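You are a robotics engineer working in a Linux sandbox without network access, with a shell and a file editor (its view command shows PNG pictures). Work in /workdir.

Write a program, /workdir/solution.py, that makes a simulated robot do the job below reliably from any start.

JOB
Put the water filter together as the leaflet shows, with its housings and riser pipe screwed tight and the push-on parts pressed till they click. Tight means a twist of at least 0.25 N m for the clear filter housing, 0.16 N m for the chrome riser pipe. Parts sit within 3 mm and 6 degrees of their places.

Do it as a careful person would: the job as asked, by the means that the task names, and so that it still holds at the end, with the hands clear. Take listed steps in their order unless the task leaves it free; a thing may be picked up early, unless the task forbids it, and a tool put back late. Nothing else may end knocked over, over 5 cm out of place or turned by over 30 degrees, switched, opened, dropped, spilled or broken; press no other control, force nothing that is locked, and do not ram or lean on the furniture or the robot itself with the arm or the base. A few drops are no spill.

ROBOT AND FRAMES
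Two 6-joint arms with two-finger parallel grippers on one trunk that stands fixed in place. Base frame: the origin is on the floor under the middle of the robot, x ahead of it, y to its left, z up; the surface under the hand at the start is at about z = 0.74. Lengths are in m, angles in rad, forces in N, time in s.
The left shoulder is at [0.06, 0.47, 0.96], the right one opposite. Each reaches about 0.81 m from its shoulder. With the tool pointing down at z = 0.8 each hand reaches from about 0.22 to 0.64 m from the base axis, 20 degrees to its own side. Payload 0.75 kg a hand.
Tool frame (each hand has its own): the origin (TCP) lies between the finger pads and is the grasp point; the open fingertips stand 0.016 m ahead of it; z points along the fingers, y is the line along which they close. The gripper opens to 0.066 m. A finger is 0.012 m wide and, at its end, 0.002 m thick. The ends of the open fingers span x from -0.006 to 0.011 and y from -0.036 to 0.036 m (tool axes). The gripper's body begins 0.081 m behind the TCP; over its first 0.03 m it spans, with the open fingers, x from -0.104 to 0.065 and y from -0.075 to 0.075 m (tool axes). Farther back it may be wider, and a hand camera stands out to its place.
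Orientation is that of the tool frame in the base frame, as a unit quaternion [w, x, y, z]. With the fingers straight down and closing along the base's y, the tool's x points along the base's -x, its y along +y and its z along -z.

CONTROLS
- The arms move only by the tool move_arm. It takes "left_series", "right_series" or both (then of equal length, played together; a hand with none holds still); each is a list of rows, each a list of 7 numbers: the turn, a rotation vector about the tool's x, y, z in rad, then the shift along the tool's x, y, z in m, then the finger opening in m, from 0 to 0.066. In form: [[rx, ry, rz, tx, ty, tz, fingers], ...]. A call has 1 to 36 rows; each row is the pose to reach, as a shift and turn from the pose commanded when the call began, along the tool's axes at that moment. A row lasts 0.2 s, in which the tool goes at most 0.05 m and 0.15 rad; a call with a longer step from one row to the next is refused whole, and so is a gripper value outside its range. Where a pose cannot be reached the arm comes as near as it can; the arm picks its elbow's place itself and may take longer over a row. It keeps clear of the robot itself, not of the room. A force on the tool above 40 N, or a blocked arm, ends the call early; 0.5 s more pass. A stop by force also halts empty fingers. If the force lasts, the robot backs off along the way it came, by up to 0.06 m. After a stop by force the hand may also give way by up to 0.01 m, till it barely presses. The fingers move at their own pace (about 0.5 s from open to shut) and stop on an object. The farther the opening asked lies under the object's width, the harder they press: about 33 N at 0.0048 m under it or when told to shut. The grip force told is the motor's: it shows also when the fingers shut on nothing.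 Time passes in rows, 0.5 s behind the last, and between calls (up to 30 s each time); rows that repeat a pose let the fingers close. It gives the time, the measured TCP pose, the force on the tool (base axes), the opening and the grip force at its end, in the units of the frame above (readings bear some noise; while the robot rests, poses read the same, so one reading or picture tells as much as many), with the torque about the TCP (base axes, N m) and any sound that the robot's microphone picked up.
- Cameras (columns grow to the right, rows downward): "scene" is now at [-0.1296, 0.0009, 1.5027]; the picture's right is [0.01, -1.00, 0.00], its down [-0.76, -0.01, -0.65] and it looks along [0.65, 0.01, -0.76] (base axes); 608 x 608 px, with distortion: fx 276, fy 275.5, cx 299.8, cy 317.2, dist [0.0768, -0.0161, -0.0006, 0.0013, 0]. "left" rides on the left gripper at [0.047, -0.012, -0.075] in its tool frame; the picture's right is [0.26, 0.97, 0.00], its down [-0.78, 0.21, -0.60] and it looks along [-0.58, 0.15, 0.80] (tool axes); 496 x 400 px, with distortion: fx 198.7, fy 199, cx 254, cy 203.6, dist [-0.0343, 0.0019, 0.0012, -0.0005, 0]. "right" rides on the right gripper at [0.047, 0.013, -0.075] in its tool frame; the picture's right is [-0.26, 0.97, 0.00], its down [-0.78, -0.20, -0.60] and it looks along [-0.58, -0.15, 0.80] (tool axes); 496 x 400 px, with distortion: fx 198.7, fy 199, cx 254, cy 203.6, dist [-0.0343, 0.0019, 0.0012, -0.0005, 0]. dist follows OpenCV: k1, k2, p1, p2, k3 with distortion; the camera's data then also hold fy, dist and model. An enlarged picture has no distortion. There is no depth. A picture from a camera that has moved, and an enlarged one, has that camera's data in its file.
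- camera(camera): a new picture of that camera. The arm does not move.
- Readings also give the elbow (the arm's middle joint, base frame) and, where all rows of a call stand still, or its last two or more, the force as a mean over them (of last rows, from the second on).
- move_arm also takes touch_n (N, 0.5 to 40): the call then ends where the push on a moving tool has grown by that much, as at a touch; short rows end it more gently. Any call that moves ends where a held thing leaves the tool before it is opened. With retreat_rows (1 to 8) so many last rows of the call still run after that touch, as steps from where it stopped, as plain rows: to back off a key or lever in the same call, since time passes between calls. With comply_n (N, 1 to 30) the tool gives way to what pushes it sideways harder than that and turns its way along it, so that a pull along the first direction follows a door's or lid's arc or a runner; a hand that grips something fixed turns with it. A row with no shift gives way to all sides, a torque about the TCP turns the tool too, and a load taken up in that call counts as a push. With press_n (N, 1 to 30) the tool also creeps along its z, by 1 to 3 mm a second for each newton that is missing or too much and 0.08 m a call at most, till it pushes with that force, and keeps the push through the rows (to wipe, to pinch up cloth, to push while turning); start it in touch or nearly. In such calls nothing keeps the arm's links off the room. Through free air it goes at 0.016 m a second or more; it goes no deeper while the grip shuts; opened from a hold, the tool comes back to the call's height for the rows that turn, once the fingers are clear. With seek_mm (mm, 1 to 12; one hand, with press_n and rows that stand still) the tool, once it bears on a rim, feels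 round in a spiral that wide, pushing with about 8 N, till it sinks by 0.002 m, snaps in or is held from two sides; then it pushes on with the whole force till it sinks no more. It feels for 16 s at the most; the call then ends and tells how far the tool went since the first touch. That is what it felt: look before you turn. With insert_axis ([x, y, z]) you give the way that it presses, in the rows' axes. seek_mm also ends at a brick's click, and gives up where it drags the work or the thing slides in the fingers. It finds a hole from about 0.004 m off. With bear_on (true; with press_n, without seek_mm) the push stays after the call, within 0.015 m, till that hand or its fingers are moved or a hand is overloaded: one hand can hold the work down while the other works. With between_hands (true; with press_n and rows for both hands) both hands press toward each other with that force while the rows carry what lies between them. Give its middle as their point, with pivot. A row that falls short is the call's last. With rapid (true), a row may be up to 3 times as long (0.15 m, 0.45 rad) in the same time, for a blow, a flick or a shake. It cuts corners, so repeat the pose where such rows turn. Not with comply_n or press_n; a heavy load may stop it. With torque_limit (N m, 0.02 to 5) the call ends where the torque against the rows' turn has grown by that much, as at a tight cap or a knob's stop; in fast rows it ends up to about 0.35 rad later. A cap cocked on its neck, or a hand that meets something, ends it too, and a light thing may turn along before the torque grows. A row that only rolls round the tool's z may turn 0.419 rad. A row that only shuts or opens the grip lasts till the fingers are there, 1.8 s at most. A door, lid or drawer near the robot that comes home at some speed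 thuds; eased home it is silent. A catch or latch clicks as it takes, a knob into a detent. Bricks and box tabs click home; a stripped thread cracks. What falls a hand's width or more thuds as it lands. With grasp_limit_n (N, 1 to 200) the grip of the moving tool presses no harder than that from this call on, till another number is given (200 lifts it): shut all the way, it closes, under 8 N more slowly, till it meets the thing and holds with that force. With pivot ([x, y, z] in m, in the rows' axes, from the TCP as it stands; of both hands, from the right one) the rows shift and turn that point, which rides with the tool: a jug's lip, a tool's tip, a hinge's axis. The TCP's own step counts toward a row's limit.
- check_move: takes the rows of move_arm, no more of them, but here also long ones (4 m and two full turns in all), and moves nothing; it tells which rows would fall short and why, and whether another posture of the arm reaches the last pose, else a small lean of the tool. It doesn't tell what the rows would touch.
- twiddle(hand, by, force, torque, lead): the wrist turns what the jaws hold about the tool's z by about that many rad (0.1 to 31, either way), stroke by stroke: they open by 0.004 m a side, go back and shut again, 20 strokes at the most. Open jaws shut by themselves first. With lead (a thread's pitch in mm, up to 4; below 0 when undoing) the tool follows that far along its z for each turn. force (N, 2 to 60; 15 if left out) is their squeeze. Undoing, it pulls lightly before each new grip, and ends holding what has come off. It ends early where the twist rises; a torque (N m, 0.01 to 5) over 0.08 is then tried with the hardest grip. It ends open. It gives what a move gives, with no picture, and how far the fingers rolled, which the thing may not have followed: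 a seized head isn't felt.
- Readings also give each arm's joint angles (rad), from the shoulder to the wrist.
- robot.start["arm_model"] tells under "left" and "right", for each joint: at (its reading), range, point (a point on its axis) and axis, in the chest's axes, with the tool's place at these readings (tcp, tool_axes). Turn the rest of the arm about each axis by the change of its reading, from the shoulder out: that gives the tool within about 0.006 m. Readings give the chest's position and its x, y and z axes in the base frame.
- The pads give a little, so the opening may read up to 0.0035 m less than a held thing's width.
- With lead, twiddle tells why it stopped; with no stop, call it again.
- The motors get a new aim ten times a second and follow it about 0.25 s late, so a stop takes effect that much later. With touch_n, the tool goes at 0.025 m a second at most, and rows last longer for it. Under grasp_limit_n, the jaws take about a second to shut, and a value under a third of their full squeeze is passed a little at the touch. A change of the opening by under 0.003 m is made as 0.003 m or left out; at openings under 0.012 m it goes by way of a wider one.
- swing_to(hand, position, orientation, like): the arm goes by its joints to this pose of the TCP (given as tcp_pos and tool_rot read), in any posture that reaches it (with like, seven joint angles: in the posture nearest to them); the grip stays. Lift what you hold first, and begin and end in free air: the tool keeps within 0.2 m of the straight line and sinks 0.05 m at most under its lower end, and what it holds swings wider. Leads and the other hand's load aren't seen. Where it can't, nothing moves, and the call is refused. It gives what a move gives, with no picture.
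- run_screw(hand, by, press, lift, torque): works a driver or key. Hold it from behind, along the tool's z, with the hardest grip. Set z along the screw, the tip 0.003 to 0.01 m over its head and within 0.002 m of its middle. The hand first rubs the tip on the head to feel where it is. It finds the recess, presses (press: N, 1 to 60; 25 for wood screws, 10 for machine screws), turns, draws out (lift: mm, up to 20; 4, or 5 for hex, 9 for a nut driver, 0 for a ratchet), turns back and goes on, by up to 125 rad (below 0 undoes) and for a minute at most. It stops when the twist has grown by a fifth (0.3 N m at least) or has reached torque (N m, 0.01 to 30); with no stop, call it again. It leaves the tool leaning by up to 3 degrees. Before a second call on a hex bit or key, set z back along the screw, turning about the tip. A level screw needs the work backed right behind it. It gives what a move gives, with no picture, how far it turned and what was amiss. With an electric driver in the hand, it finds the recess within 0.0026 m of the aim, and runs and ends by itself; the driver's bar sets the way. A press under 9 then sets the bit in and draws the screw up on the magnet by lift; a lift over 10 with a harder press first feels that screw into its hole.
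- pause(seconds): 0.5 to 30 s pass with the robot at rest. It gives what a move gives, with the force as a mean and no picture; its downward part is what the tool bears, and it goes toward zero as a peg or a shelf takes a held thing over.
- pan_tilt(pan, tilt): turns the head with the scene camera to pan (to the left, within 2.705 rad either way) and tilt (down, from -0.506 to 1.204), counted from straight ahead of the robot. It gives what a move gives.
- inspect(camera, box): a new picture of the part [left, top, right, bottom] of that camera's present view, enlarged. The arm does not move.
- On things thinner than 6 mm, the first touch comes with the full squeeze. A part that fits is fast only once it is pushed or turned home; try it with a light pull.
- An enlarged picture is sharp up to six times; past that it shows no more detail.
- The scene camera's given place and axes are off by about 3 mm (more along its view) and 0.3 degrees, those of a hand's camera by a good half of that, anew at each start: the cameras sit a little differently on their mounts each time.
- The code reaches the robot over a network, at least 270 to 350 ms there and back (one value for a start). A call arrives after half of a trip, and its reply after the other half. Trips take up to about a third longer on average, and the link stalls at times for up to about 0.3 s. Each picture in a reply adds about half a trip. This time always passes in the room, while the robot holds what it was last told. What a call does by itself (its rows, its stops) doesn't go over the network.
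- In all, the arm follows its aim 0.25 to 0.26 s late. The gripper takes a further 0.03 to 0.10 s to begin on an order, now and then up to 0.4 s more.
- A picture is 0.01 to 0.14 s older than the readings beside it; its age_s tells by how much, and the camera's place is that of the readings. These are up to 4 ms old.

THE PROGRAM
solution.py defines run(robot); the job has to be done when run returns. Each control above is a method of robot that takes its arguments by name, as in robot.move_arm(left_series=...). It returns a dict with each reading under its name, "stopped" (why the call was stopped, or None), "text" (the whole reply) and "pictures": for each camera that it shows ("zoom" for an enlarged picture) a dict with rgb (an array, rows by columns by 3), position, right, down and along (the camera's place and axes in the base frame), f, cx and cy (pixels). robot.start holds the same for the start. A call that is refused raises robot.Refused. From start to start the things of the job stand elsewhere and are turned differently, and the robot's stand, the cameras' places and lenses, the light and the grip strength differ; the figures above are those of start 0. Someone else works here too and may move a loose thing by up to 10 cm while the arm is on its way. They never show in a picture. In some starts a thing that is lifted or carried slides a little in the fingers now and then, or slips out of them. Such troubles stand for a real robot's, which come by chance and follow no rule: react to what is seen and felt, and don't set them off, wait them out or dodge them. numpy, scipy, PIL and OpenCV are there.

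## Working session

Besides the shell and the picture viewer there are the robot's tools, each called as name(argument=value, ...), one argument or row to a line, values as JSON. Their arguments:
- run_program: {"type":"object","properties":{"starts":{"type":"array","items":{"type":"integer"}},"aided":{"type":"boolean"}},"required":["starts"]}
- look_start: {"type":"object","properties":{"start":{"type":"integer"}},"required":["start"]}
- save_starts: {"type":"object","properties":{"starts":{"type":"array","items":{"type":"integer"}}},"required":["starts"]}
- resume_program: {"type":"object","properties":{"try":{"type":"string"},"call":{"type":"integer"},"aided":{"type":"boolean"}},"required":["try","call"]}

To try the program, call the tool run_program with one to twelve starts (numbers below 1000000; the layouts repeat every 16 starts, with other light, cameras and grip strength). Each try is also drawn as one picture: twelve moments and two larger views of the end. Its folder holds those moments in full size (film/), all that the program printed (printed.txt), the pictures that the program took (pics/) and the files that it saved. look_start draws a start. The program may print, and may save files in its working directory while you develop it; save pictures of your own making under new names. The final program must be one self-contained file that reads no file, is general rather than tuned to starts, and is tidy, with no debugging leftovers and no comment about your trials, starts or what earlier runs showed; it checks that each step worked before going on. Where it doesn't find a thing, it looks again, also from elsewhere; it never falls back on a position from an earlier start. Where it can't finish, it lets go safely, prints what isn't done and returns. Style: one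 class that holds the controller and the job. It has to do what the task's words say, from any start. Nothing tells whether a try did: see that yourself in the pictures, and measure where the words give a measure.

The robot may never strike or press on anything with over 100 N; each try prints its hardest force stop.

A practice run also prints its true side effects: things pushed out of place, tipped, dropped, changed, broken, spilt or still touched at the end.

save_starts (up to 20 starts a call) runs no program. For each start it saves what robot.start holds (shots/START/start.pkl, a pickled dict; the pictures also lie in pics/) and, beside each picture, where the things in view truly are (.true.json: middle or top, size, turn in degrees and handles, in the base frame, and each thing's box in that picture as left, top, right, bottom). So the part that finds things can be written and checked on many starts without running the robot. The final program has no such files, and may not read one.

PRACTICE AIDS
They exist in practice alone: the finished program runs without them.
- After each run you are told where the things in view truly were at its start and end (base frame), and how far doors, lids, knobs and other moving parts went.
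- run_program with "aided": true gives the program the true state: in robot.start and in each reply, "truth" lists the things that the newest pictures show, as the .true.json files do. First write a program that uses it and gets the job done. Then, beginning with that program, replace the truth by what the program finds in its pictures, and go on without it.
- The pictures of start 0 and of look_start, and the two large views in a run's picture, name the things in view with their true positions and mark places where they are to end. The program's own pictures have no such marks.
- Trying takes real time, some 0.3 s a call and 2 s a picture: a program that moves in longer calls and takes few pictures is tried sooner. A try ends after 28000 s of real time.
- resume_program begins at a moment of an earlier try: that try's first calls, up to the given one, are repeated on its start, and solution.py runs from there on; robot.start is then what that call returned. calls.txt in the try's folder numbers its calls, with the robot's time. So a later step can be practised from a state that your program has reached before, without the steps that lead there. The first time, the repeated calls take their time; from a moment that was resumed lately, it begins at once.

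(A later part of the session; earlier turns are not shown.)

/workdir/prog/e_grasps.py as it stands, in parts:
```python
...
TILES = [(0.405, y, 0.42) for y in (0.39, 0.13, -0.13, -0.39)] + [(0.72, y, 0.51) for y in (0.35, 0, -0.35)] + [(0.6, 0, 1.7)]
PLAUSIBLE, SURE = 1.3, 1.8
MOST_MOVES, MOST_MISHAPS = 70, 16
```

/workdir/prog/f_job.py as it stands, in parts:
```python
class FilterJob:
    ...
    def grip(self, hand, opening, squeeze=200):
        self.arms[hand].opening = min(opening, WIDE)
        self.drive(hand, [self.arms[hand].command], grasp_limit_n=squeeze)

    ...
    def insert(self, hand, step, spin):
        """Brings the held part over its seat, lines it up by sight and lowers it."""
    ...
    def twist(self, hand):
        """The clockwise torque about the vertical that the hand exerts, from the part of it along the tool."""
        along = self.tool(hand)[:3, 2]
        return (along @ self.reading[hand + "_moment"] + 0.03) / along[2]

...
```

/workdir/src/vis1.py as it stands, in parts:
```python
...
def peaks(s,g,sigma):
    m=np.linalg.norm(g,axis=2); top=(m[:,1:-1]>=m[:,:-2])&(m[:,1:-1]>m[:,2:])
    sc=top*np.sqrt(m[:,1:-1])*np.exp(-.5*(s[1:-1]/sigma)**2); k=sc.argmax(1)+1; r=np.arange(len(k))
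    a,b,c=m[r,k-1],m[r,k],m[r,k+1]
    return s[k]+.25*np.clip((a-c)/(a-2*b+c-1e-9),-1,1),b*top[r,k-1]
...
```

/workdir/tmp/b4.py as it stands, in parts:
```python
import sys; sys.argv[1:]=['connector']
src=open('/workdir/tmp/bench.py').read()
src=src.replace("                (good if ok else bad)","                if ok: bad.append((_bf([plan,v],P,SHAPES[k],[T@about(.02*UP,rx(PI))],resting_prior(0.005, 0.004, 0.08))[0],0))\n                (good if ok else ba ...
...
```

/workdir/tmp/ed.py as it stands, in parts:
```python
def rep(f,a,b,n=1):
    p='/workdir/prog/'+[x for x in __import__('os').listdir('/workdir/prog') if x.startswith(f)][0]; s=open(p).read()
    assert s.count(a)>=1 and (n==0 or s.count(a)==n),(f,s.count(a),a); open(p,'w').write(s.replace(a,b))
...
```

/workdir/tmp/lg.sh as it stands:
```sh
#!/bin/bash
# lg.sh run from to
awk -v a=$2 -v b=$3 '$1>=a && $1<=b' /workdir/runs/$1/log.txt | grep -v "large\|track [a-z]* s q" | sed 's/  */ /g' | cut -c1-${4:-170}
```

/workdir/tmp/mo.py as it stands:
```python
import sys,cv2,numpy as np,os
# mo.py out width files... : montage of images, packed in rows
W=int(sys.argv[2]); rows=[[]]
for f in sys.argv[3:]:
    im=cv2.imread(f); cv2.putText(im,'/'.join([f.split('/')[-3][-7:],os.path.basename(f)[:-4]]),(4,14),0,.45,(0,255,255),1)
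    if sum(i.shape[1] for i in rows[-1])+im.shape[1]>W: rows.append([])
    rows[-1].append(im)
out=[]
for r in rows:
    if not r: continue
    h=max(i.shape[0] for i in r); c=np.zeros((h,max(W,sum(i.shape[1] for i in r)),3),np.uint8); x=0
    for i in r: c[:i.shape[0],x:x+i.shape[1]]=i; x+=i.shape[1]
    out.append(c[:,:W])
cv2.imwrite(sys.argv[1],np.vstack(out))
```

```bash
cd /workdir && sed -n 420,660p prog/f_job.py
```

```text
                            for area, spare in ((level, 0.015), (maps[2] < TABLE + 0.013, 0))])
        cost = np.where(room > 0.03, -2 * np.minimum(room - part.shape.radius, 0.07), np.inf)
        far = np.max([norm(places[:, :2] - SHOULDER[hand][:2]) for hand in hands], 0)
        cost += abs(far - 0.4) + 5 * over(far - 0.68) + 2 * over(self.front + 0.06 - places[:, 0])
        for _ in range(6):
            if cost.min() == np.inf:
                return
            spot = places[cost.argmin()]
            cost[norm(places - spot) < 0.06] = np.inf
            for turn, span, _ in RESTS[part.kind]:
                for T in at(*spot) @ rz(np.arange(0, max(span, 0.1), PI / 6)) @ laid(part.shape, turn):
                    points = apply(T, part.shape.hull)
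                    if depth_in(maps[6], points) < 0.0015 and points[:, 0].min() > self.front - 0.005:
                        yield T, round(1 - turn[2, 2]) * (4 if part.kind == "knob" else 1)

    def plan(self, step, part, detour):
        """The best way to take a part to its seat, or else, by way of detour, to a place from where it can get there."""
        kind, maps = part.kind, obstacles(self.things(part))
        places, plans = self.seat_costs(step, maps), []
        swivel = self.plan_strokes(part, self.base() @ at(step.x, 0, step.seat), SWIVEL)[0] if kind == "spout" else 0
        flips = [np.eye(4)] + [at(z=0.08) @ rx(PI)] * (HOLDS[kind] is CARTRIDGE_HOLDS)
        for T in part.pose @ np.array(flips):
            picks = self.grasp_costs(kind, T, maps)
            plans.append(SimpleNamespace(**best_pair(kind, picks, places, swivel), start=T, rest=None))
            hands = {min(HANDS, key=lambda hand: costs[hand].min()) for costs in (picks, places)}
            if not detour or min(picks[hand].min() for hand in HANDS) == np.inf:
                continue
            for rest, unsteady in self.rests(part, maps, hands):
                there = self.grasp_costs(kind, rest, maps, hands=hands)
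                first = best_pair(kind, picks, there, np.inf)
                first["cost"] += best_pair(kind, there, places, swivel)["cost"] + 1 + unsteady
                plans.append(SimpleNamespace(**first, start=T, rest=rest))
        best = min(plans, key=lambda plan: plan.cost)
        best.step, best.part = step, part
        return best

    def next_plan(self, steps):
        """The best move for any of these steps; seats far from the hand go first, so that it needn't reach over others."""
        def order(plan):
            return plan.cost - 15 * norm(apply(self.base(), np.array([plan.step.x, 0, 0])) - SHOULDER[plan.hand])

        plans = [self.plan(step, part, False) for step in steps for part in self.loose(step.kind)]
        if not plans:
            raise RuntimeError(f"the {steps[0].kind} isn't found")
        if min(plan.cost for plan in plans) > 6:
            plans = [self.plan(step, part, True) for step in steps[:1] for part in self.loose(step.kind)] + plans
        best = min(plans, key=order)
        if best.cost == np.inf:
            raise RuntimeError(f"no grasp takes the {best.part.kind} to its seat")
        return best

    # ------------------------------------------------------------ handling

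    def take(self, plan):
        """Picks the part up. Gives False if it lies too far from where the plan expects it."""
        hand, part, arm = plan.hand, plan.part, self.arms[plan.hand]
        arm.opening = min(plan.width + PLAY, WIDE)
        self.travel(hand, self.backed(hand, plan.start @ plan.grasp))
        centre = apply(plan.start, part.shape.centre)
        views = self.screen([self.picture(camera, centre, 2 * part.shape.radius + 0.07) for camera in (hand, "scene")], part)
        views[0].play = 0.0003
        found = track(views, part.shape, plan.start, resting_prior(0.007, 0.003, 0.05, 0.1))
        if found.quality < 0.3:
            part.pose, part.last, part.missed = None, centre, part.missed + [centre]
            raise RuntimeError(f"the {part.kind} isn't where it was")
        part.pose, T = found.pose, found.pose @ plan.grasp
        if norm(found.offset[3:]) > 0.012 or norm(found.offset[:3]) > 0.25:
            return False
        self.settle(hand, self.backed(hand, T, 0.03), 0.0012)
        self.move(hand, T, 0.008)
        self.grip(hand, 0)
        grasp = inv(part.pose) @ self.tool(hand)
        grasp = grasp @ at(y=(inv(grasp) @ plan.grasp)[1, 3])
        arm.load, part.pose, part.last = SimpleNamespace(part=part, grasp=grasp, width=plan.width), None, centre
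        if self.grips(hand, plan.width):
            self.move(hand, at(z=0.04) @ self.tool(hand), 0.01)
        if not self.grips(hand, plan.width):
            raise RuntimeError(f"the {part.kind} isn't in the fingers")
        return True

    def measure_load(self, hand, views, slip):
        """Finds how the part sits in the fingers, where it may have slid by about slip. Gives its pose."""
        load, tool = self.arms[hand].load, self.tool(hand)
        T = tool @ inv(load.grasp)
        load.part.last = apply(T, load.part.shape.centre)
        if not self.grips(hand, load.width):
            raise RuntimeError(f"the {load.part.kind} has left the fingers")
        spread = np.kron(np.eye(2), tool[:3, :3])
        spread[3:, :3] = np.cross(tool[:3, :3].T, load.part.last - tool[:3, 3]).T
        spread *= np.array([0.01, 0.01, 0.01, 0.001, 0.001, 0.001]) + slip * np.array([4, 25, 4, 1, 0.25, 1])
        found = track(self.screen(views, load.part), load.part.shape, T, spread @ spread.T)
        if found.quality < 0.22:
            raise RuntimeError(f"the {load.part.kind} can't be made out in the fingers")
        load.grasp = inv(found.pose) @ tool
        return found.pose

    def put_down(self, hand, rest):
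        load = self.arms[hand].load
        self.travel(hand, at(z=0.03) @ rest @ load.grasp)
        centre = apply(at(z=0.03) @ rest, load.part.shape.centre)
        self.measure_load(hand, [self.picture(camera, centre, 0.16) for camera in (hand, "scene")], 0.004)
        self.settle(hand, at(z=0.012) @ rest @ load.grasp, 0.0015)
        self.move(hand, at(z=-0.001) @ rest @ load.grasp, 0.004)
        load.part.pose = rest
        self.let_go(hand, load.width)

    def insert(self, hand, step, spin):
        """Brings the held part over its seat, lines it up by sight and lowers it."""
        load, slip = self.arms[hand].load, 0.004

        def seat(z):
            return self.base() @ at(step.x, 0, z) @ rz(spin)

        def hover(z, tolerance, tries):
            self.settle(hand, seat(z) @ load.grasp, tolerance, tries, inv(load.grasp)[:3, 3])

        self.look(OTHER[hand], seat(step.stops[-1])[:3, 3], 0.36, leans=(0.7, 1.0))
        self.travel(hand, seat(step.stops[0] + 0.018) @ load.grasp)
        heights = [step.stops[0] + 0.018] + [stop + 0.007 for stop in step.stops]
        for _ in range(5):
            for z in heights + heights[-1:] * 2:
                hover(z, 0.002, 2)
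                views, before = self.views_of_seat(seat(z)[:3, 3], 0.2), load.grasp
                self.measure_load(hand, views, slip)
                change, slip = size_of(before @ inv(load.grasp)), 0.001
                if z == heights[-1] and norm(change[3:]) < 0.001 and norm(change[:2]) < 0.03:
                    break
                hover(z, 0.002, 2)
            hover(step.stops[-1] + 0.003, 0.0009, 5)
            if self.lower(hand, step, seat(0)):
                load.part.seat = at(step.x, 0, step.rest) @ rz(spin)
                return
            self.move(hand, at(z=0.008) @ self.tool(hand), 0.004)
            heights, slip = heights[-1:], 0.002
        raise RuntimeError(f"the {step.kind} doesn't go on its seat")

    def lower(self, hand, step, seat):
        """Lowers the held part the last bit, and presses it if it is a push fit. Gives whether it went in."""
        grasp = self.arms[hand].load.grasp
        self.snapped = False
        self.move(hand, at(z=step.rest) @ seat @ grasp, 0.003)
        if step.kind == "ring":
            return True
        for newtons in (4, 9, 14, 19, 22) if step.shoulder else (3, 7):
            self.press(hand, at(z=step.seat if step.shoulder else step.rest) @ seat @ grasp, newtons)
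            height = (self.tool(hand) @ inv(grasp))[2, 3] - TABLE - step.rest
            if self.snapped or (height < 0.0025 and not step.shoulder) or (height > 0.003 and newtons > 5):
                break
        self.relax(hand)
        self.doubt_base(0.0007)
        step.fast = self.snapped and bool(step.shoulder)
        return step.fast or height <= 0.003

    def push_home(self, step):
        """Presses a push-on part with the fingertips on its shoulder."""
        (z, width), part = step.shoulder, step.part
        maps, options = obstacles(self.things(part)), []
        for hand, lean, roll in product(HANDS, LEANS[:6], (0, PI)):
            grasp = rz(AZIMUTHS) @ hold(z + 0.003 * np.sin(lean), lean, roll, 0.016) @ at(-0.002 * np.cos(roll) * (lean > 0))
            tools = part.pose @ grasp
            cost = self.effort(hand, tools, width, maps) + 2 * lean
            options.append((cost.min(), hand, tools[cost.argmin()]))
        cost, hand, T = min(options, key=lambda option: option[0])
        if cost == np.inf:
            raise RuntimeError(f"no hand reaches the {part.kind} to press it")
        self.arms[hand].opening, self.snapped = width + PLAY if width else 0, False
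        self.travel(hand, self.backed(hand, T))
        self.views_of_seat(part.pose[:3, 3], 0.2)
        self.settle(hand, at(z=0.004) @ T @ at(z=-0.02 * bool(width)), 0.001)
        self.settle(hand, at(z=0.004) @ T, 0.001, 2)
        self.grip(hand, 0)
        self.move(hand, T, 0.002)
        for newtons in (10, 18, 24, 29, 33):
            if not self.snapped:
                self.press(hand, at(z=-0.002) @ T, newtons)
        self.relax(hand)
        self.doubt_base(0.002)
        step.fast = self.snapped
        self.grip(hand, width + PLAY if width else 0)
        self.move(hand, at(z=0.004) @ self.tool(hand), 0.004)
        self.move(hand, self.backed(hand, self.tool(hand)))

    def plan_strokes(self, part, T, how):
        """The best way to turn a part that has the pose T: cost, hand, grasp, first and last heading."""
        maps, options = obstacles(self.things(part)), []
        foot = at(*T[:3, 3])
        for hand, lean, roll in product(HANDS, LEANS[:7], (0, PI)):
            grasp = hold(how.z, lean, roll, how.reach)
            if in_gripper(apply(inv(grasp), part.shape.hull), how.width + 0.003, 0.001 * (how.width > 0.02)).any():
                continue
            headings = bearing(foot[:3, 3] - SHOULDER[hand]) + np.arange(-27, 28) * 0.1
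            tools = foot @ rz(headings) @ grasp
            costs = self.effort(hand, tools, how.width, maps)
            costs[1:][abs(np.diff(self.joints(hand, tools), axis=0)).max(1) > 0.3] = np.inf
            cost, first, last = best_stretch(costs, (3, 5, 7, 10, 14, 18, 24, 32, 44))
            options.append((cost + lean, hand, grasp, headings[first], headings[last]))
        return min(options, key=lambda option: option[0])

    def twist(self, hand):
        """The clockwise torque about the vertical that the hand exerts, from the part of it along the tool."""
        along = self.tool(hand)[:3, 2]
        return (along @ self.reading[hand + "_moment"] + 0.03) / along[2]

    def turn(self, step, how, angle):
        """Turns a fitted part clockwise, stroke by stroke, by angle or till it is tight. Gives whether it is."""
        part, sense, left, made, firm = step.part, np.sign(angle), abs(angle), 0, 0
        cost, hand, grasp, first, last = self.plan_strokes(part, part.pose, how)
        if cost == np.inf:
            raise RuntimeError(f"no hand has room to turn the {part.kind}")
        start, opening = last if sense > 0 else first, how.width + PLAY + 0.004

        def tools(turned):
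            return at(*apply(self.base(), part.seat[:3, 3])) @ rz(start - sense * turned) @ grasp

        self.arms[hand].opening = min(opening, WIDE)
        self.travel(hand, self.backed(hand, tools(0)))
        self.views_of_seat(part.pose[:3, 3], 0.2)
        self.doubt_base(0.003)
        self.settle(hand, self.backed(hand, tools(0), 0.035), 0.002)
        self.move(hand, tools(0), 0.01)
        while True:
            made += 1
            if made % 4 == 0:
                self.sight(self.picture("scene", self.base()[:3, 3], 0.36))
                self.doubt_base(0.002)
            self.settle(hand, tools(0), 0.0015, 2)
            self.grip(hand, 0, how.squeeze if firm < 4 else 200)
            if not self.grips(hand, how.width):
                raise RuntimeError(f"the {part.kind} isn't between the fingers")
            span = min(max(left, 0.2 * bool(firm)), last - first)
            arc = np.linspace(0, span, int(span / 0.1) + 2)
            for piece in np.array_split(arc[1:], len(arc) // 2 if how.tight else 1):
                self.follow(hand, self.joints(hand, at(z=-step.pitch * sense * piece / 2 / PI) @ tools(piece)))
                share = self.twist(hand) / how.tight if how.tight else 0
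                firm = firm + 1 if share > 0.7 else 0
                if firm:
                    break
            left, step.turned = left - piece[-1], step.turned + piece[-1]
            part.seat = part.seat @ rz(-sense * piece[-1])
            part.seat[2, 3] = max(part.seat[2, 3] - step.pitch * piece[-1] / 2 / PI, step.seat)
            tight = firm >= 4 and share > 1
```

```bash
cd /workdir && sed -n 660,900p prog/f_job.py; cat prog/z_dev.py
```

```text
            tight = firm >= 4 and share > 1
            if tight or firm > 12 or (left < 0.02 and not firm):
                self.let_go(hand, how.width)
                return tight
            self.relax(hand)
            self.grip(hand, opening)
            self.follow(hand, self.joints(hand, tools(arc[arc < piece[-1]][::-1])), learn=True)

    def seat_of(self, step, z):
        """Where a part is on the base, if it is on its seat with its foot near the height z. Else None."""
        part = step.part
        part.seat[2, 3] = z
        for hand in (None, nearest_hand(apply(self.base(), part.seat[:3, 3]))):
            point = apply(self.base() @ part.seat, part.shape.centre / 2)
            if hand:
                self.look(hand, point, 0.2, leans=(0.6, 0.9))
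            views = self.screen(self.views_of_seat(point, 0.2), part)
            found = track(views, part.shape, self.base() @ part.seat, resting_prior(0.0015, 0.003, 0.03, 0.15))
            seat = inv(self.base()) @ found.pose
            if found.quality > 0.25 and norm(seat[:2, 3] - [step.x, 0]) < 0.0028 and seat[2, 2] > np.cos(0.09):
                return seat
        return None

    def check(self, step, z):
        seat = self.seat_of(step, z)
        if seat is None:
            raise RuntimeError(f"the {step.kind} isn't on its seat")
        return seat

    def screw(self, step):
        coarse, fine = step.strokes
        if not step.turned:
            self.check(step, step.rest)
        if coarse.angle - step.turned > 0.3:
            self.turn(step, coarse, coarse.angle - step.turned)
        step.fast = self.turn(step, fine, fine.angle)
        if not step.fast:
            raise RuntimeError(f"the {step.kind} doesn't get tight")

    def secure(self, step):
        """Screws, presses or swivels a part that has been put on, and checks that it is home."""
        part = step.part
        if step.strokes and not step.fast:
            self.screw(step)
        if step.shoulder and not step.fast:
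            self.check(step, step.rest)
            self.push_home(step)
        for _ in range(4):
            seat = self.check(step, step.seat)
            askew = bearing(seat[:3, 0]) if part.kind == "spout" else 0
            if abs(askew) < 0.045:
                break
            part.seat = at(step.x, 0, step.seat) @ rz(askew)
            self.turn(step, SWIVEL, askew + 2 * PI * (askew < -PI / 2))
        if abs(seat[2, 3] - step.seat) > (0.004 if step.fast else 0.002) or abs(askew) > 0.09:
            raise RuntimeError(f"the {part.kind} isn't home")
        if step.strokes:
            self.built_in.append(part)
            self.assembly = shape(*self.assembly.pieces, *[moved(piece, part.seat) for piece in part.shape.pieces])
        step.done = True

    # ------------------------------------------------------------ bringing the base within reach

    def reach_cost(self, bases):
        """How hard it is to get the parts to their seats with the base at each of these poses."""
        cost = np.zeros(len(bases))
        for step in sum(self.steps, []):
            where, far = apply(bases, np.array([[step.x, 0, 0]]))[:, 0, :2], {}
            for hand in HANDS:
                way = where - SHOULDER[hand][:2]
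                aside = abs(wrap(bearing(way) - bearing(where - bases[:, :2, 3])))
                far[hand] = (over(norm(way) - np.minimum(step.reach, step.behind + 0.16 * aside)) / 0.015) ** 2
            hands = [nearest_hand(part.pose[:3, 3]) for part in self.loose(step.kind)] or HANDS
            cost += np.mean([np.minimum(far[hand], far[OTHER[hand]] + 0.6) for hand in hands], 0)
        return cost

    def plan_drag(self):
        """The first of up to three pivots about the base's ends that are worth making: end, angle, hand and grasp."""
        taken = widened(relief(self.things(BASE)), 0.008) > TABLE + 0.002
        taken[:cells(np.array([self.front + 0.005, 0]))[0]] = True
        rim = BASE.hull[(abs(BASE.hull[:, :2]) > [0.153, 0.041]).any(1)][::2]
        states, options, now = [(0, 0, self.base(), None)], [], self.reach_cost(self.base()[None])[0]
        for _ in range(3 * (now > 3)):
            following = []
            for (_, paid, T, first), end, sense in product(states, (-1, 1), (-1, 1)):
                angles = sense * 0.06 * np.arange(11)
                poses = T @ about(np.array([-end * PIVOT_X, 0, 0]), rz(angles))
                boss = apply(poses, np.array([[end * BOSS_X[2], 0, 0]]))[:, 0, :2]
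                within_reach = np.max([np.cumprod(norm(boss - SHOULDER[hand][:2]) < 0.735) for hand in HANDS], 0)
                overlap = taken[cells(apply(poses, rim))].sum(1)
                possible = np.flatnonzero(within_reach * np.cumprod(overlap <= overlap[0]))[2:]
                following += [(paid + 2.5 + 3 * abs(angle) + left, paid + 2.5 + 3 * abs(angle), U, first or (end, angle))
                              for angle, U, left in zip(angles[possible], poses[possible], self.reach_cost(poses[possible]))]
            states = sorted(following, key=lambda state: state[0])[:40]
            options += [(cost, first) for cost, _, _, first in states if cost < now]
        for first in dict.fromkeys(first for _, first in sorted(options)):
            cost, hand, grasp = self.plan_boss_grip(*first)
            if cost < np.inf:
                return (*first, hand, grasp)
        return None

    def plan_boss_grip(self, end, angle):
        """The cost, the hand and the grasp, in the base's frame, for pulling one end round by its boss."""
        maps, options = obstacles(self.things(BASE)), []
        turned = self.base() @ about(np.array([-end * PIVOT_X, 0, 0]), rz(angle))
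        for hand, lean, roll in product(HANDS, (0.4, 0.6, 0.7, 0.8, 0.9, 1.0), (0, PI)):
            grasp = at(end * BOSS_X[2]) @ rz(AZIMUTHS) @ hold(0.0395, lean, roll, 0.0104)
            cost = 3 * abs(np.sin(AZIMUTHS)) + sum(self.effort(hand, T @ grasp, BOSS_WIDTH, maps) for T in (self.base(), turned))
            options.append((cost.min(), hand, grasp[cost.argmin()]))
        return min(options, key=lambda option: option[0])

    def drag(self, end, angle, hand, grasp):
        """Pivots the base about one end, pulling no harder than it takes."""
        pivot, boss, before = np.array([-end * PIVOT_X, 0, 0]), np.array([end * BOSS_X[2], 0, 0]), self.base()
        self.arms[hand].opening = BOSS_WIDTH + PLAY + 0.004
        self.travel(hand, self.backed(hand, before @ grasp))
        self.views_of_seat(apply(before, boss), 0.25)
        before, turned, newtons = self.base(), 0.0, 7.0
        self.settle(hand, self.backed(hand, before @ grasp, 0.025), 0.001)
        self.move(hand, before @ grasp, 0.008)
        self.grip(hand, 0)
        try:
            while abs(turned) < abs(angle) - 0.015 and newtons < 20 and self.grips(hand, BOSS_WIDTH):
                T = before @ about(pivot, rz(turned + 0.03 * np.sign(angle)))
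                command = self.pushing(hand, T @ grasp, newtons * end * np.sign(angle) * T[:3, 1] + 3 * UP)
                self.drive(hand, np.linspace(self.arms[hand].command, command, 4)[1:])
                now = bearing(end * (apply(inv(before) @ self.tool(hand) @ inv(grasp), boss) - pivot))
                newtons, turned = newtons + np.clip(1.5 - 50 * abs(now - turned), -1.5, 1.5), now
        finally:
            self.shift_base(before @ about(pivot, rz(turned)), 0.006)
            self.let_go(hand, BOSS_WIDTH + 0.004)
        self.views_of_seat(self.base()[:3, 3], 0.4)

    # ------------------------------------------------------------ the job

    def advance(self, steps):
        """Makes one move toward these steps."""
        drag = self.plan_drag() if self.drags < 9 and all(part.seat is None for part in self.parts) else None
        if drag:
            self.drags += 1
            return self.drag(*drag)
        for step in steps:
            if step.part:
                return self.secure(step)
        plan = self.next_plan(steps)
        if not self.take(plan):
            return
        if plan.rest is not None:
            return self.put_down(plan.hand, plan.rest @ rz(plan.spin))
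        self.insert(plan.hand, plan.step, plan.spin)
        plan.step.part = plan.part
        self.let_go(plan.hand, plan.width)
        self.secure(plan.step)

    def free_hands(self):
        """Puts down what is held and draws the fingers off what they grip."""
        for hand, arm in self.arms.items():
            if arm.load and self.grips(hand, arm.load.width) and not arm.halted:
                self.set_aside(hand)
            elif arm.load or arm.opening == 0:
                self.let_go(hand, max(self.reading[hand + "_opening"], arm.load.width if arm.load else 0))

    def review(self, step):
        """Counts a part that was put on as loose again, if it hasn't stayed on its seat or its thread hasn't taken."""
        part = step.part
        if step.fast or (step.strokes and 0 < step.turned < step.strokes[0].angle):
            return
        seat = self.seat_of(step, part.seat[2, 3])
        if step.turned:
            stays = seat is None or seat[2, 3] < step.rest - 0.002
        else:
            stays = seat is not None and seat[2, 3] < (step.rest if step.strokes or step.shoulder else step.seat) + 0.002
        if stays:
            return
        part.pose, part.last = None if seat is None else self.base() @ seat, apply(self.base() @ part.seat, part.shape.centre)
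        part.seat, step.part, step.turned = None, None, 0

    def recover(self):
        """After a mishap: gets the hands clear and finds out where things are."""
        self.free_hands()
        self.doubt_base(0.003)
        plan = self.survey_table()
        for step in sum(self.steps, []):
            if step.part and not step.done:
                self.review(step)
        self.survey(plan)

    def set_aside(self, hand):
        """Puts the held part down on a free place."""
        load, maps, options = self.arms[hand].load, obstacles(self.things()), []
        for rest, unsteady in self.rests(load.part, maps, [hand]):
            spun = rest @ rz(AZIMUTHS if load.part.kind != "spout" else np.zeros(1))
            cost = self.effort(hand, spun @ load.grasp, load.width, maps) + unsteady
            options.append((cost.min(), spun[cost.argmin()]))
        self.put_down(hand, min(options, key=lambda option: option[0])[1])

    def prepare(self):
        for hand in HANDS:
            self.resync(hand)
        self.survey_table()
        for hand in HANDS:
            self.calibrate(hand)
        self.survey(self.survey_table())

    def run(self):
        mishaps, ready, lost = 0, False, False
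        for _ in range(MOST_MOVES):
            steps = next(([step for step in group if not step.done] for group in self.steps
                          if not all(step.done for step in group)), None)
            if steps is None or mishaps == MOST_MISHAPS:
                break
            try:
                if not ready:
                    self.prepare()
                    ready = True
                elif lost:
                    self.recover()
                lost = False
                self.advance(steps)
            except (RuntimeError, self.robot.Refused) as mishap:
                print(f"Trying again: {mishap}.")
                mishaps, lost = mishaps + 1, True
                for hand, arm in self.arms.items():
                    arm.unlucky.append(self.tool(hand))
        self.finish()

    def finish(self):
        try:
            self.free_hands()
            for hand in HANDS:
                self.park(hand)
        except (RuntimeError, self.robot.Refused) as mishap:
            print(f"Could not get the hands clear: {mishap}.")
        undone = [step.kind for step in sum(self.steps, []) if not step.done]
        print("Not fitted: " + ", ".join(undone) + "." if undone else "The water filter is assembled.")


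def run(robot):
    FilterJob(robot).run()


# ================================================================ development only
import pickle, time, traceback, io, json, os
np.set_printoptions(precision=1, suppress=True, linewidth=200)
KEY = {'base': 'base', 'ring': 'ring', 'white s': 'white', 'black': 'black', 'green m': 'green', 'clear': 'housing', 'riser': 'riser',
       'spout': 'spout', 'knob': 'knob', 'connector': 'connector'}
def tkind(t): return ([v for k, v in KEY.items() if k in t['name']] + [t['name']])[0]
NAMED = {**SHAPES, 'BASE': BASE, 'GB': GREEN_BOARD, 'BB': BEIGE_BOARD, 'LEAF': LEAFLET}
CFG = json.load(open('/workdir/cfg.json'))
LOG = open('log.txt', 'w', buffering=1)
DEV = SimpleNamespace(t=0, n=0, truth=[], pics=0, job=None, depth=0, views=[])
def log(*a): print('%4d %6.1f %s' % (DEV.n, DEV.t, ' ' * DEV.depth), *a, file=LOG)

class Proxy:
    def __init__(s, robot): s.r, s.start, s.Refused = robot, robot.start, robot.Refused
    def __getattr__(s, name):
        f = getattr(s.r, name)
        def call(**k):
            try: r = f(**k)
            except s.Refused as e:
                DEV.n += CFG.get('count_refused', 0); log('REFUSED', name, str(e)[:300]); raise
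            DEV.n += 1; DEV.t = r.get('time_s', DEV.t)
            if r.get('truth'):
                new = r['truth']; DEV.truth = new + [t for t in DEV.truth if not any(t['name'] == a['name'] and (norm(np.subtract(t['centre'], a['centre'])) < .03 or tkind(t) not in ('ring', 'housing')) for a in new)]
            if r.get('heard'): log('HEARD', r['heard'])
            if r.get('stopped') or 'out of reach' in r['text']: log('STOP', name, r.get('stopped'), '|', ' '.join(l for l in r['text'].split('\n') if 'reach' in l or 'stop' in l)[:400])
            return r
        return call

def vs_truth(kind, T, thing=None):
    thing = thing or SHAPES[kind]; c = apply(T, thing.centre); L = [t for t in DEV.truth if tkind(t) == kind]
    if not L: return 'no truth'
    t = min(L, key=lambda t: norm(t['centre'] - c)); B = [t for t in DEV.truth if tkind(t) == 'base']
    e = (DEV.job.base()[:3, 3] + .024 * UP - B[0]['centre']) if B else 0
    return 'd=%s%s tilt %d/%d' % ((c - t['centre'] - e) * 1000, '' if B else '(abs)', np.degrees(np.arccos(min(T[2, 2], 1))), t['tilt'])

def on_base(kind, P):
    B = [t for t in DEV.truth if tkind(t) == 'base']
    if not B: return ''
    T = at(*B[0]['centre'][:2], TABLE) @ rz(np.radians(B[0]['yaw']))
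    L = [(apply(inv(T), np.array(t['centre'])), t) for t in DEV.truth if tkind(t) == kind]
    return ' '.join('%s t%d y%d' % (np.round(p * 1000), t['tilt'], np.degrees(wrap(np.radians(t['yaw'] - B[0]['yaw'])))) for p, t in L if norm(p[:2]) < .2 and abs(p[1]) < .07 and norm(t['centre'] - P[:3, 3]) < .06)

def overlay(tag, views, thing, T, size=360):
    ims = []
    for v in views:
        k = 2; im = cv2.resize(v.rgb, None, fx=k, fy=k, interpolation=cv2.INTER_CUBIC)
        for p in seen_edges(v, thing, T)[1][:, 1::2].reshape(-1, 2): cv2.circle(im, (int(round((p[0] + .5) * k - .5)), int(round((p[1] + .5) * k - .5))), 1, (255, 0, 255), -1)
        c = apply(T, thing.centre); half = min(max(1.5 * thing.radius, .045) * scale_at(v, c) * k, 600); u = project(v, c) * k; s = size / 2 / half
        ims.append(cv2.warpAffine(cv2.GaussianBlur(im, (0, 0), max(.3, .35 / s)), np.array([[s, 0, size / 2 - s * u[0]], [0, s, size / 2 - s * u[1]]]), (size, size)))
    os.makedirs('ov', exist_ok=True); cv2.imwrite('ov/%04d_%s.jpg' % (DEV.n, tag), np.hstack(ims)[..., ::-1], [cv2.IMWRITE_JPEG_QUALITY, 88])

class P(pickle.Pickler):
    def persistent_id(s, o):
        if isinstance(o, SimpleNamespace):
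            for k, v in NAMED.items():
                if v is o: return k
class U(pickle.Unpickler):
    def persistent_load(s, k): return NAMED[k]

_track, _locate, _large = track, locate, locate_large
def track(views, thing, T, prior):
    r = _track(views, thing, T, prior); DEV.fit, DEV.views = r, views
    name = ([k for k, v in NAMED.items() if v is thing] + ['BASE'])[0]
    if name != 'BASE' and CFG.get('ov', 1) or r.quality < .3: overlay(name, views, thing, r.pose)
    if name != 'BASE': log('track', name, ''.join(v.camera[0] for v in views), 'q%.2f n%d' % (r.quality, r.count), 'off', np.int32(r.offset[:3] * 1000), r.offset[3:] * 1000, vs_truth(name, r.pose), on_base(name, r.pose))
    return r
def locate(views, paints, kind, seed, heights):
    r = _locate(views, paints, kind, seed, heights)
    log('locate', kind, ''.join(v.camera[0] for v in views), '%.2f' % r[0], '' if r[1] is None else vs_truth(kind, r[1]))
    if r[1] is not None: overlay('loc_' + kind, views, SHAPES[kind], r[1])
    return r
def locate_large(view, paints, thing, span):
    r = _large(view, paints, thing, span); log('large', ([k for k, v in NAMED.items() if v is thing] + ['BASE'])[0], '%.2f' % r[0], '' if r[1] is None else (r[1][:2, 3] * 1000, round(np.degrees(bearing(r[1][:3, 0])))))
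    return r

def desc(G): return 'lean%.1f%s az%.1f z%.0f' % (np.arccos(np.clip(-G[2, 2], -1, 1)), 'u' if G[2, 0] > 0 else 'd', bearing(G[:3, 2]), G[2, 3] * 1000)

class Dev(FilterJob):
    def sight(s, view):
        b = s.state.copy(); ok = super().sight(view); f = DEV.fit
        if not ok or CFG.get('sight', 0) or norm(f.offset[3:]) > .002: log('sight', view.camera, ok, 'q%.2f n%d' % (f.quality, f.count), 'off', f.offset * 1000)
        return ok
    def calibrate(s, hand):
        super().calibrate(hand); log('cal', hand, s.state[SLOTS[hand]] * 1000, 'base', s.state[:3] * 1000, vs_truth('base', s.base(), SimpleNamespace(centre=.024 * UP)))
    def next_plan(s, steps):
        t = time.process_time(); p = super().next_plan(steps)
        log('PLAN', p.part.kind, p.step.x, p.hand, '%.1f' % p.cost, desc(p.grasp), 'spin %.2f' % p.spin, 'rest' if p.rest is not None else '', '%.1fs' % (time.process_time() - t)); return p
    def plan_strokes(s, part, T, how):
        r = super().plan_strokes(part, T, how); log('strokes', r[1], desc(r[2]), '%.1f' % (r[4] - r[3]), 'cost %.1f' % r[0]); return r
    def twist(s, hand):
        r = super().twist(hand); DEV.tw.append(round(r, 2)); return r
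    def recover(s):
        DEV.mis = getattr(DEV, 'mis', 0) + 1
        if DEV.mis > CFG.get('mis', 99): raise KeyboardInterrupt
        super().recover()
    def turn(s, step, how, angle):
        DEV.tw = []; a = bearing(step.part.seat[:3, 0]); z = step.part.seat[2, 3]
        try: return super().turn(step, how, angle)
        finally: log('turned', step.kind, 'dz %.1f' % ((z - step.part.seat[2, 3]) * 1000), 'twist', *DEV.tw)
    def press(s, hand, T, newtons):
        super().press(hand, T, newtons); log('press', newtons, 'dz', (s.tool(hand)[:3, 3] - T[:3, 3]) * 1000, 'F', np.array(s.reading[hand + '_ft_force']), 'op', s.reading[hand + '_opening'])
    def grip(s, hand, opening, squeeze=200):
        super().grip(hand, opening, squeeze)
        if opening == 0 and hasattr(DEV, 'tw'): DEV.tw.append('|%.2f|' % FilterJob.twist(s, hand))
        if opening == 0 and DEV.quiet < 2: log('grip', s.reading[hand + '_opening'], s.reading[hand + '_grip_force'])
        DEV.quiet += 1 - 2 * (opening > 0) * 0
    def settle(s, hand, T, tolerance, *a):
        super().settle(hand, T, tolerance, *a); m = (s.tool(hand) - T)[:3, 3]
        if norm(m) > 2 * tolerance: log('unsettled', m * 1000, 'tol', tolerance * 1000)
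    def advance(s, steps):
        os.makedirs('st', exist_ok=True); d = {k: v for k, v in vars(s).items() if k not in ('robot', 'assembly', 'prepare')}
        with open('st/%04d.pkl' % DEV.n, 'wb') as f: P(f).dump(d)
        log('=== ADVANCE', steps[0].kind, 'cpu %.0f' % time.process_time(), *[(t['centre'], t['yaw']) for t in DEV.truth if tkind(t) == 'base'])
        if steps[0].kind == CFG.get('until') or DEV.t > CFG.get('tmax', 1e9): raise KeyboardInterrupt
        super().advance(steps)
    def prepare(s):
        if CFG.get('resume'):
            d = U(open(CFG['resume'], 'rb')).load(); vars(s).update(d); DEV.n = int(os.path.basename(CFG['resume'])[:4]); s.note(s.robot.r.pause(seconds=.5)); DEV.n += 1
            s.assembly = shape(*BASE.pieces, *[moved(piece, part.seat) for part in s.built_in for piece in part.shape.pieces])
            for new, old in zip(sum(LEAFLET_STEPS, []), sum(s.steps, [])): vars(old).update({'turned': 0, 'fast': False, **vars(old), **vars(new)})
            for arm in s.arms.values(): vars(arm).update({"halted": False, "unlucky": [], "white": np.array([1.5, 1.5, 1.5]), **vars(arm)})
            for part in s.parts: vars(part).update({"missed": [], **vars(part)})
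            raise Resumed
        super().prepare()
class Resumed(Exception): pass

def traced(name):
    f = getattr(Dev, name)
    def g(s, *a, **k):
        log(name, *[x if isinstance(x, (str, int, float)) else getattr(x, 'kind', '') for x in a]); DEV.depth += 1; DEV.quiet = 0
        try: return f(s, *a, **k)
        except RuntimeError as e:
            if not getattr(e, 'told', 0): log('MISHAP', e); e.told = 1
            raise
        finally: DEV.depth -= 1
    setattr(Dev, name, g)
for name in 'survey take put_down insert lower push_home turn seat_of secure drag recover review set_aside finish'.split():
    if hasattr(Dev, name): traced(name)

def run(robot):
    job = DEV.job = Dev.__new__(Dev) if CFG.get('resume') else Dev(Proxy(robot)); DEV.quiet = 0; job.robot = Proxy(robot); job.snapped = False
    try:
        if CFG.get('resume'):
            try: job.prepare()
            except Resumed: job.prepare = lambda: None
        if CFG.get('exp'): exec(open(CFG['exp']).read(), globals()); experiment(job)
        else: job.run()
    except KeyboardInterrupt: log('until')
    except Exception: log('CRASH', traceback.format_exc()); print(traceback.format_exc()[-600:])
    import resource
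    log('END cpu %.0f mem %d' % (time.process_time(), resource.getrusage(0).ru_maxrss / 1000), 'undone', [s.kind for s in sum(job.steps, []) if not s.done])
```

```bash
cd /workdir && for d in runs/041_start*; do echo "== $d"; grep -A1 -E "strokes|turned riser" $d/log.txt | grep -E "turned riser" | tail -1 | cut -c1-900; grep "strokes" $d/log.txt | tail -1| cut -c1-200; done; cat tmp/e30.py; cat runs/042*/log.txt | cut -c1-300 | head -60
```

```text
== runs/041_start10
1124 1852.8    turned riser dz 0.3 twist |-0.11| 0.1 0.18 |0.06| 0.16 |0.05| 0.15 |0.08| 0.15 |-0.16| 0.05 -0.02 -0.03 |-0.02| 0.1 0.03 0.04 |-0.01| 0.04 0.22 |-0.09| 0.18 |0.08| 0.17 |-0.26| 0.18 |-0.17| 0.28
1143 1885.6  strokes left lean0.4d az0.0 z47 1.8 cost 1.2
== runs/041_start11
 893 1599.6    turned riser dz 0.3 twist |-0.03| -0.08 -0.07 -0.01 0.06 |0.09| -0.06 0.15 |-0.11| 0.17 |-0.13| 0.24 |0.06| 0.2
 896 1599.6  strokes right lean0.2d az0.0 z47 2.4 cost 0.8
== runs/041_start12
1127 1920.5    turned riser dz 0.3 twist |-0.08| -0.02 -0.04 0.1 -0.0 -0.03 0.12 |-0.02| -0.0 0.19 |-0.08| 0.11 0.36 |-0.10| 0.13 0.39 |-0.04| 0.2 |0.04| 0.13 |-0.04| 0.26
1129 1920.5  strokes left lean0.0d az0.0 z46 4.4 cost 0.6
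== runs/041_start13
1038 1794.9    turned riser dz 0.3 twist |-0.17| 0.03 0.0 0.02 0.02 0.05 0.07 |0.01| 0.13 |-0.06| 0.08 0.34 |-0.10| 0.24 |-0.13| 0.3 |-0.10| 0.27
1040 1794.9  strokes left lean0.0d az0.0 z46 4.4 cost 0.3
== runs/041_start14
 986 1739.7    turned riser dz 0.3 twist |0.05| 0.04 0.05 -0.01 0.04 |-0.11| 0.0 0.13 |-0.09| 0.03 0.15 |-0.17| 0.32 |-0.12| 0.26 |-0.20| 0.24
 988 1739.7  strokes left lean0.0d az0.0 z46 4.4 cost 0.3
== runs/041_start15
 919 1632.9    turned riser dz 0.3 twist |0.02| 0.01 0.09 -0.07 0.01 |0.00| 0.12 0.12 0.13 |0.06| 0.14 |-0.11| 0.18 |0.04| 0.27
 940 1681.8  strokes left lean0.0d az0.0 z46 4.4 cost 0.3
== runs/041_start2
1242 2079.3    turned riser dz 0.3 twist |-0.18| 0.17 |0.03| 0.07 0.05 |-0.16| 0.07 0.1 |-0.12| 0.33 |-0.04| 0.27 |-0.07| 0.32 |-0.13| 0.27
1277 2152.2  strokes right lean0.6d az0.0 z46 1.4 cost 1.6
== runs/041_start3
1271 2119.7    turned riser dz 0.3 twist |0.07| 0.16 |0.06| 0.03 -0.04 0.01 |0.09| 0.12 0.16 |-0.07| 0.15 |0.02| 0.03 0.2 |0.04| 0.24 |-0.08| 0.21 |-0.13| 0.19
1292 2157.3  strokes left lean0.6d az0.0 z46 1.4 cost 1.6
== runs/041_start5
1259 2181.7    turned riser dz 0.3 twist |-0.03| 0.06 0.12 0.15 |-0.07| 0.07 0.15 |0.08| 0.3 |-0.06| 0.13 |-0.04| 0.28
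1261 2181.7  strokes left lean0.2d az0.0 z47 2.4 cost 0.8
== runs/041_start9
1033 1816.4    turned riser dz 0.3 twist |-0.18| -0.02 0.05 0.1 |-0.12| 0.06 -0.06 0.14 |-0.15| 0.21 |-0.05| 0.11 0.31 |-0.06| 0.28 |-0.16| 0.35 |-0.18| 0.32
1052 1858.8  strokes right lean0.4d az0.0 z47 1.8 cost 1.3
def experiment(s):
    step = s.steps[4][0]; part = step.part; how = step.strokes[1]; s.things()
    def yaw():
        s.picture('scene', part.pose[:3, 3], .4); return on_base('riser', part.pose @ at(z=.04))
    cost, hand, grasp, first, last = s.plan_strokes(part, part.pose, how); opening = how.width + PLAY + .004
    def tools(turned): return at(*apply(s.base(), part.seat[:3, 3])) @ rz(last - turned) @ grasp
    s.arms[hand].opening = opening
    s.travel(hand, s.backed(hand, tools(0))); s.views_of_seat(part.pose[:3, 3], .2); log('yaw', yaw())
    s.settle(hand, s.backed(hand, tools(0), .035), .002); s.move(hand, tools(0), .01)
    for n in range(5):
        s.settle(hand, tools(0), .0015, 2); s.grip(hand, 0, 200); o = ['%.2f' % FilterJob.twist(s, hand)]
        arc = np.linspace(0, min(last - first, .5), 6)
        for a in arc[1:]:
            s.follow(hand, s.joints(hand, tools(np.array([a])))); d = size_of(s.tool(hand) @ inv(tools(a)))[:3]
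            o.append('%.2f(lag%.0f op%.1f)' % (FilterJob.twist(s, hand), d[2] * 1000, s.reading[hand + '_opening'] * 1000))
        s.relax(hand); s.grip(hand, opening); s.follow(hand, s.joints(hand, tools(arc[:-1][::-1])), learn=True)
        log('STROKE', *o, yaw())
1128    0.0  strokes left lean0.8d az0.0 z18 0.5 cost 7.0
1133 1857.8  yaw [138.  -0.  74.] t0 y-106
1138 1867.4  grip 0.0269 32.6
1147 1876.8  STROKE 0.09 0.24(lag10 op26.9) 0.31(lag14 op26.9) 0.33(lag19 op27.2) 0.18(lag9 op27.5) 0.27(lag19 op27.2) [138.  -0.  74.] t0 y-109
1158 1889.2  STROKE -0.05 0.08(lag3 op26.9) 0.34(lag15 op26.9) 0.38(lag20 op27.2) 0.21(lag10 op27.5) 0.17(lag12 op27.2) [137.   0.  74.] t0 y-109
1168 1901.0  STROKE 0.06 0.17(lag5 op26.9) 0.35(lag12 op26.9) 0.29(lag15 op26.9) 0.31(lag11 op27.2) 0.17(lag5 op26.9) [138.   1.  74.] t0 y-109
1178 1912.8  STROKE -0.21 0.20(lag11 op26.9) 0.35(lag15 op26.9) 0.28(lag20 op27.2) 0.19(lag15 op27.2) 0.05(lag2 op26.9) [138.   1.  74.] t0 y-109
1188 1924.5  STROKE -0.09 0.24(lag12 op26.9) 0.27(lag15 op26.9) 0.32(lag17 op26.9) 0.28(lag12 op27.2) 0.16(lag7 op26.9) [138.  -1.  74.] t0 y-110
1188 1924.5  END cpu 3 mem 130 undone ['spout', 'knob']
```

```bash
cd /workdir && for d in runs/041_start{2,5,10,13}; do echo "== $d"; grep -E "turned housing" $d/log.txt | awk 'NR%2==0' | cut -c1-700; done
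```

```text
== runs/041_start2
 474  775.0    turned housing dz 0.5 twist |-0.09| -0.08 -0.06 -0.09 -0.09 -0.08 -0.05 -0.04 -0.1 -0.02 |-0.07| -0.06 -0.03 0.24 |-0.01| 0.63 |0.00| 0.64 |-0.02| 0.65
 649 1083.6    turned housing dz 0.5 twist |-0.01| -0.14 -0.18 -0.19 0.05 0.02 -0.02 |0.03| -0.26 -0.19 0.06 0.28 |-0.16| 0.46 |0.06| 0.52 |0.00| 0.47
 914 1540.1    turned housing dz 0.5 twist |0.04| 0.09 -0.01 0.01 0.16 |-0.05| 0.49 |0.02| 0.43 |-0.02| 0.48 |-0.11| 0.38
== runs/041_start5
 436  750.0    turned housing dz 0.5 twist |-0.03| -0.0 -0.04 0.04 -0.11 -0.0 0.32 |-0.04| 0.46 |-0.05| 0.61 |-0.07| 0.45
 641 1118.7    turned housing dz 0.5 twist |-0.05| -0.01 -0.1 0.02 -0.02 -0.05 0.37 |-0.04| 0.56 |-0.00| 0.51 |-0.04| 0.59
 991 1695.4    turned housing dz 0.5 twist |-0.13| 0.04 0.03 -0.29 |0.06| 0.61 |-0.07| 0.65 |-0.20| 0.61 |-0.18| 0.51
== runs/041_start10
 400  640.6    turned housing dz 0.5 twist |-0.09| -0.13 -0.11 -0.14 -0.17 -0.1 0.28 |-0.05| 0.34 |-0.02| 0.32 |-0.04| 0.37
 516  871.6    turned housing dz 0.5 twist |0.00| 0.02 0.02 -0.0 0.06 0.05 0.07 0.55 |-0.00| 0.52 |-0.03| 0.51 |-0.05| 0.54
 741 1245.3    turned housing dz 0.5 twist |-0.05| 0.04 0.04 -0.04 0.04 0.05 0.32 |-0.04| 0.73 |-0.04| 0.74 |-0.04| 0.75
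== runs/041_start13
 425  728.6    turned housing dz 0.5 twist |-0.11| -0.05 -0.04 -0.04 -0.01 0.07 0.27 |0.01| 0.29 |-0.02| 0.27 |-0.01| 0.24 |-0.01| 0.38
 603 1024.4    turned housing dz 0.5 twist |-0.14| -0.1 -0.09 -0.03 -0.11 -0.0 |0.04| 0.18 0.46 |0.04| 0.22 |0.05| 0.24 |-0.17| 0.18 0.52 |-0.02| 0.24 |-0.02| 0.2 |-0.00| 0.19 |0.00| 0.34
 756 1295.9    turned housing dz 0.5 twist |-0.02| -0.05 0.0 -0.08 -0.06 -0.08 -0.09 0.53 |0.10| 0.49 |-0.11| 0.5 |-0.09| 0.54
```

```bash
cd /workdir && cat tmp/ed.py | head -30; cat > tmp/p1.py <<'EOF'
import sys; sys.path.insert(0,'/workdir/tmp')
from ed import *
rep('f', "part, sense, left, made, firm = step.part, np.sign(angle), abs(angle), 0, 0", "part, sense, left, peaks = step.part, np.sign(angle), abs(angle), [0]")
rep('f', """            made += 1
            if made % 4 == 0:""", """            if len(peaks) % 4 == 0:""")
rep('f', "self.grip(hand, 0, how.squeeze if firm < 4 else 200)", "self.grip(hand, 0, how.squeeze)")
rep('f', """            span = min(max(left, 0.2 * bool(firm)), last - first)
            arc = np.linspace(0, span, int(span / 0.1) + 2)
""", """            span = min(0.39 if peaks[-1] > 1 else left, last - first)
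            arc = np.linspace(0, span, int(span / 0.1) + 2)
            peaks.append(0)
""")
rep('f', """                share = self.twist(hand) / how.tight if how.tight else 0
                firm = firm + 1 if share > 0.7 else 0
                if firm:
                    break
""", """                peaks[-1] = max(peaks[-1], self.twist(hand) / how.tight) if how.tight else 0
                if peaks[-1] > BEYOND_DOUBT:
                    break
""")
rep('f', """            tight = firm >= 4 and share > 1
            if tight or firm > 12 or (left < 0.02 and not firm):""", """            tight = min(peaks[-3:]) > BEYOND_DOUBT or min(peaks[-7:]) > 1
            if tight or (left < 0.02 and peaks[-1] <= 1):""")
rep('e', "PLAUSIBLE, SURE = 1.3, 1.8\n", "PLAUSIBLE, SURE = 1.3, 1.8\n# The joints' friction blurs the twist: only a reading of so many times the mark shows that a thread is tight.\nBEYOND_DOUBT = 1.35\n")
EOF
python tmp/p1.py; tmp/lg.sh 041_start13 236 300 220
```

```text
def rep(f,a,b,n=1):
    p='/workdir/prog/'+[x for x in __import__('os').listdir('/workdir/prog') if x.startswith(f)][0]; s=open(p).read()
    assert s.count(a)>=1 and (n==0 or s.count(a)==n),(f,s.count(a),a); open(p,'w').write(s.replace(a,b))
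def method(name,new,f='f'):
    import re
    p='/workdir/prog/'+[x for x in __import__('os').listdir('/workdir/prog') if x.startswith(f)][0]; s=open(p).read()
    ind='    ' if f=='f' else ''
    m=re.search(r'^%sdef %s\(.*?(?=^\n+%s\S|\Z)'%(ind,name,' {0,4}' if ind else ''),s,re.S|re.M); assert m,name
    open(p,'w').write(s[:m.start()]+(new.strip('\n')+'\n' if new else '')+s[m.end()+(0 if new else 1):])
 236 375.6 secure green
 236 375.6 seat_of green 0.03
 239 375.6 track green slr q0.44 n131 off [3 0 0] [ 0.1 0.3 -0.5] d=[-0.2 1. -0.5] tilt 0/0 [77. 0. 70.] t0 y145
 239 375.6 === ADVANCE housing cpu 44 ([0.437, 0.008, 0.764], 147.0)
 239 375.6 PLAN housing -0.078 left 1.4 lean0.8d az0.8 z66 spin 1.57 0.4s
 239 375.6 take 
 243 389.2 track housing ls q0.42 n110 off [ 0 -11 0] [-1.2 -1.7 0.2] d=[ 1.3 -0.4 0.5] tilt 0/0 
 246 395.5 grip 0.0494 32.7
 247 397.8 insert left housing 1.5707963267948966
 253 409.9 track housing slr q0.19 n221 off [25 25 1] [ -3.6 -1.6 -27.6] d=[-5.8 -0.1 7.9] tilt 1/2 [-82. 0. 138.] t2 y-170
 253 409.9 MISHAP the housing can't be made out in the fingers
 253 409.9 recover
 253 409.9 set_aside left
 253 409.9 put_down left 
 256 417.3 track housing ls q0.20 n148 off [-84 37 0] [ -0.7 -2.5 -16.5] d=[ 4.4 0.6 18.2] tilt 5/0 
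 256 417.3 MISHAP the housing can't be made out in the fingers
 256 417.3 recover
 256 417.3 set_aside left
 256 417.3 put_down left 
 259 422.2 track housing ls q0.17 n154 off [-71 -10 3] [ -3.9 -8.5 -20. ] d=[-0.7 -5.3 14.1] tilt 4/0 
 259 422.2 MISHAP the housing can't be made out in the fingers
 259 422.2 recover
 259 422.2 set_aside left
 259 422.2 put_down left 
 260 427.6 STOP move_arm stopped in row 14 (left hand): the held thing left the tool; the commanded pose is now the measured one | stopped in row 14 (left hand): the held thing left the tool; the commanded pose is now th
 261 428.7 MISHAP stopped in row 14 (left hand): the held thing left the tool; the commanded pose is now the measured one
 261 428.7 recover
 275 441.1 survey 
 276 441.1 locate housing sl 2.70 d=[ 4.5 1.2 -2.4] tilt 91/91
 276 441.1 === ADVANCE housing cpu 51 ([0.437, 0.008, 0.764], 147.0)
 276 441.1 PLAN housing -0.078 left 1.5 lean0.8u az0.8 z61 spin 1.57 0.4s
 276 441.1 take 
 279 455.7 track housing ls q0.40 n101 off [ 3 -3 0] [ 0.2 -2. -0.4] d=[ 1.7 -1.1 0.9] tilt 0/0 
 282 461.6 grip 0.0497 32.9
 283 463.4 insert left housing 1.5707963267948966
 290 479.8 sight right True q0.55 n172 off [-5.5 -4.7 -3.1 0.9 -1.6 -0.9]
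 290 479.8 track housing slr q0.48 n166 off [ 5 -7 0] [ 0.2 -0.2 -0.1] d=[-0.4 -0.6 0.7] tilt 0/1 [-79. -2. 172.] t1 y-175 [-82. 0. 138.] t2 y-170
 295 484.3 sight left False q0.55 n21 off [ 0.2 0.2 0.4 -0.2 0. 0.1]
 295 484.3 track housing slr q0.48 n167 off [-2 2 0] [ 0.1 0. -0.1] d=[-0.4 -0.6 0.4] tilt 0/0 [-79. 0. 161.] t0 y-175
 299 488.1 sight left False q0.48 n21 off [-0.4 -1.1 -0.1 0.2 -0. 0.1]
 299 488.1 track housing slr q0.45 n185 off [5 2 0] [-0.6 -0.2 0.6] d=[-0.6 -1.2 1.2] tilt 0/0 [-78. -1. 98.] t0 y-175
 300 491.4 lower left housing 
```

```bash
cd /workdir && ls runs/041_start13/ov | sed -n '/^024[0-9]/p;/^025/p;/^027/p'; python tmp/mo.py tmp/o.jpg 1080 runs/041_start13/ov/0243_housing.jpg runs/041_start13/ov/0253_housing.jpg runs/041_start13/ov/0256_housing.jpg runs/041_start13/ov/0259_housing.jpg; sed -n '244,262p' runs/041_start13/calls.txt | cut -c1-200
```

```text
0243_housing.jpg
0253_housing.jpg
0256_housing.jpg
0259_housing.jpg
0275_connector.jpg
0275_housing.jpg
0275_knob.jpg
0275_riser.jpg
0275_spout.jpg
0276_loc_housing.jpg
0279_housing.jpg
244 391.9 s move_arm
245 393.8 s move_arm
246 395.5 s move_arm
247 397.8 s move_arm
248 401.9 s move_arm
249 408.6 s move_arm
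250 409.9 s move_arm
251 410.2 s inspect
252 410.6 s inspect
253 411.1 s inspect
254 417.3 s move_arm
255 417.6 s inspect
256 418.1 s inspect
257 422.2 s move_arm
258 422.6 s inspect
259 423.0 s inspect
260 427.6 s move_arm
261 428.7 s swing_to
262 429.9 s move_arm
```

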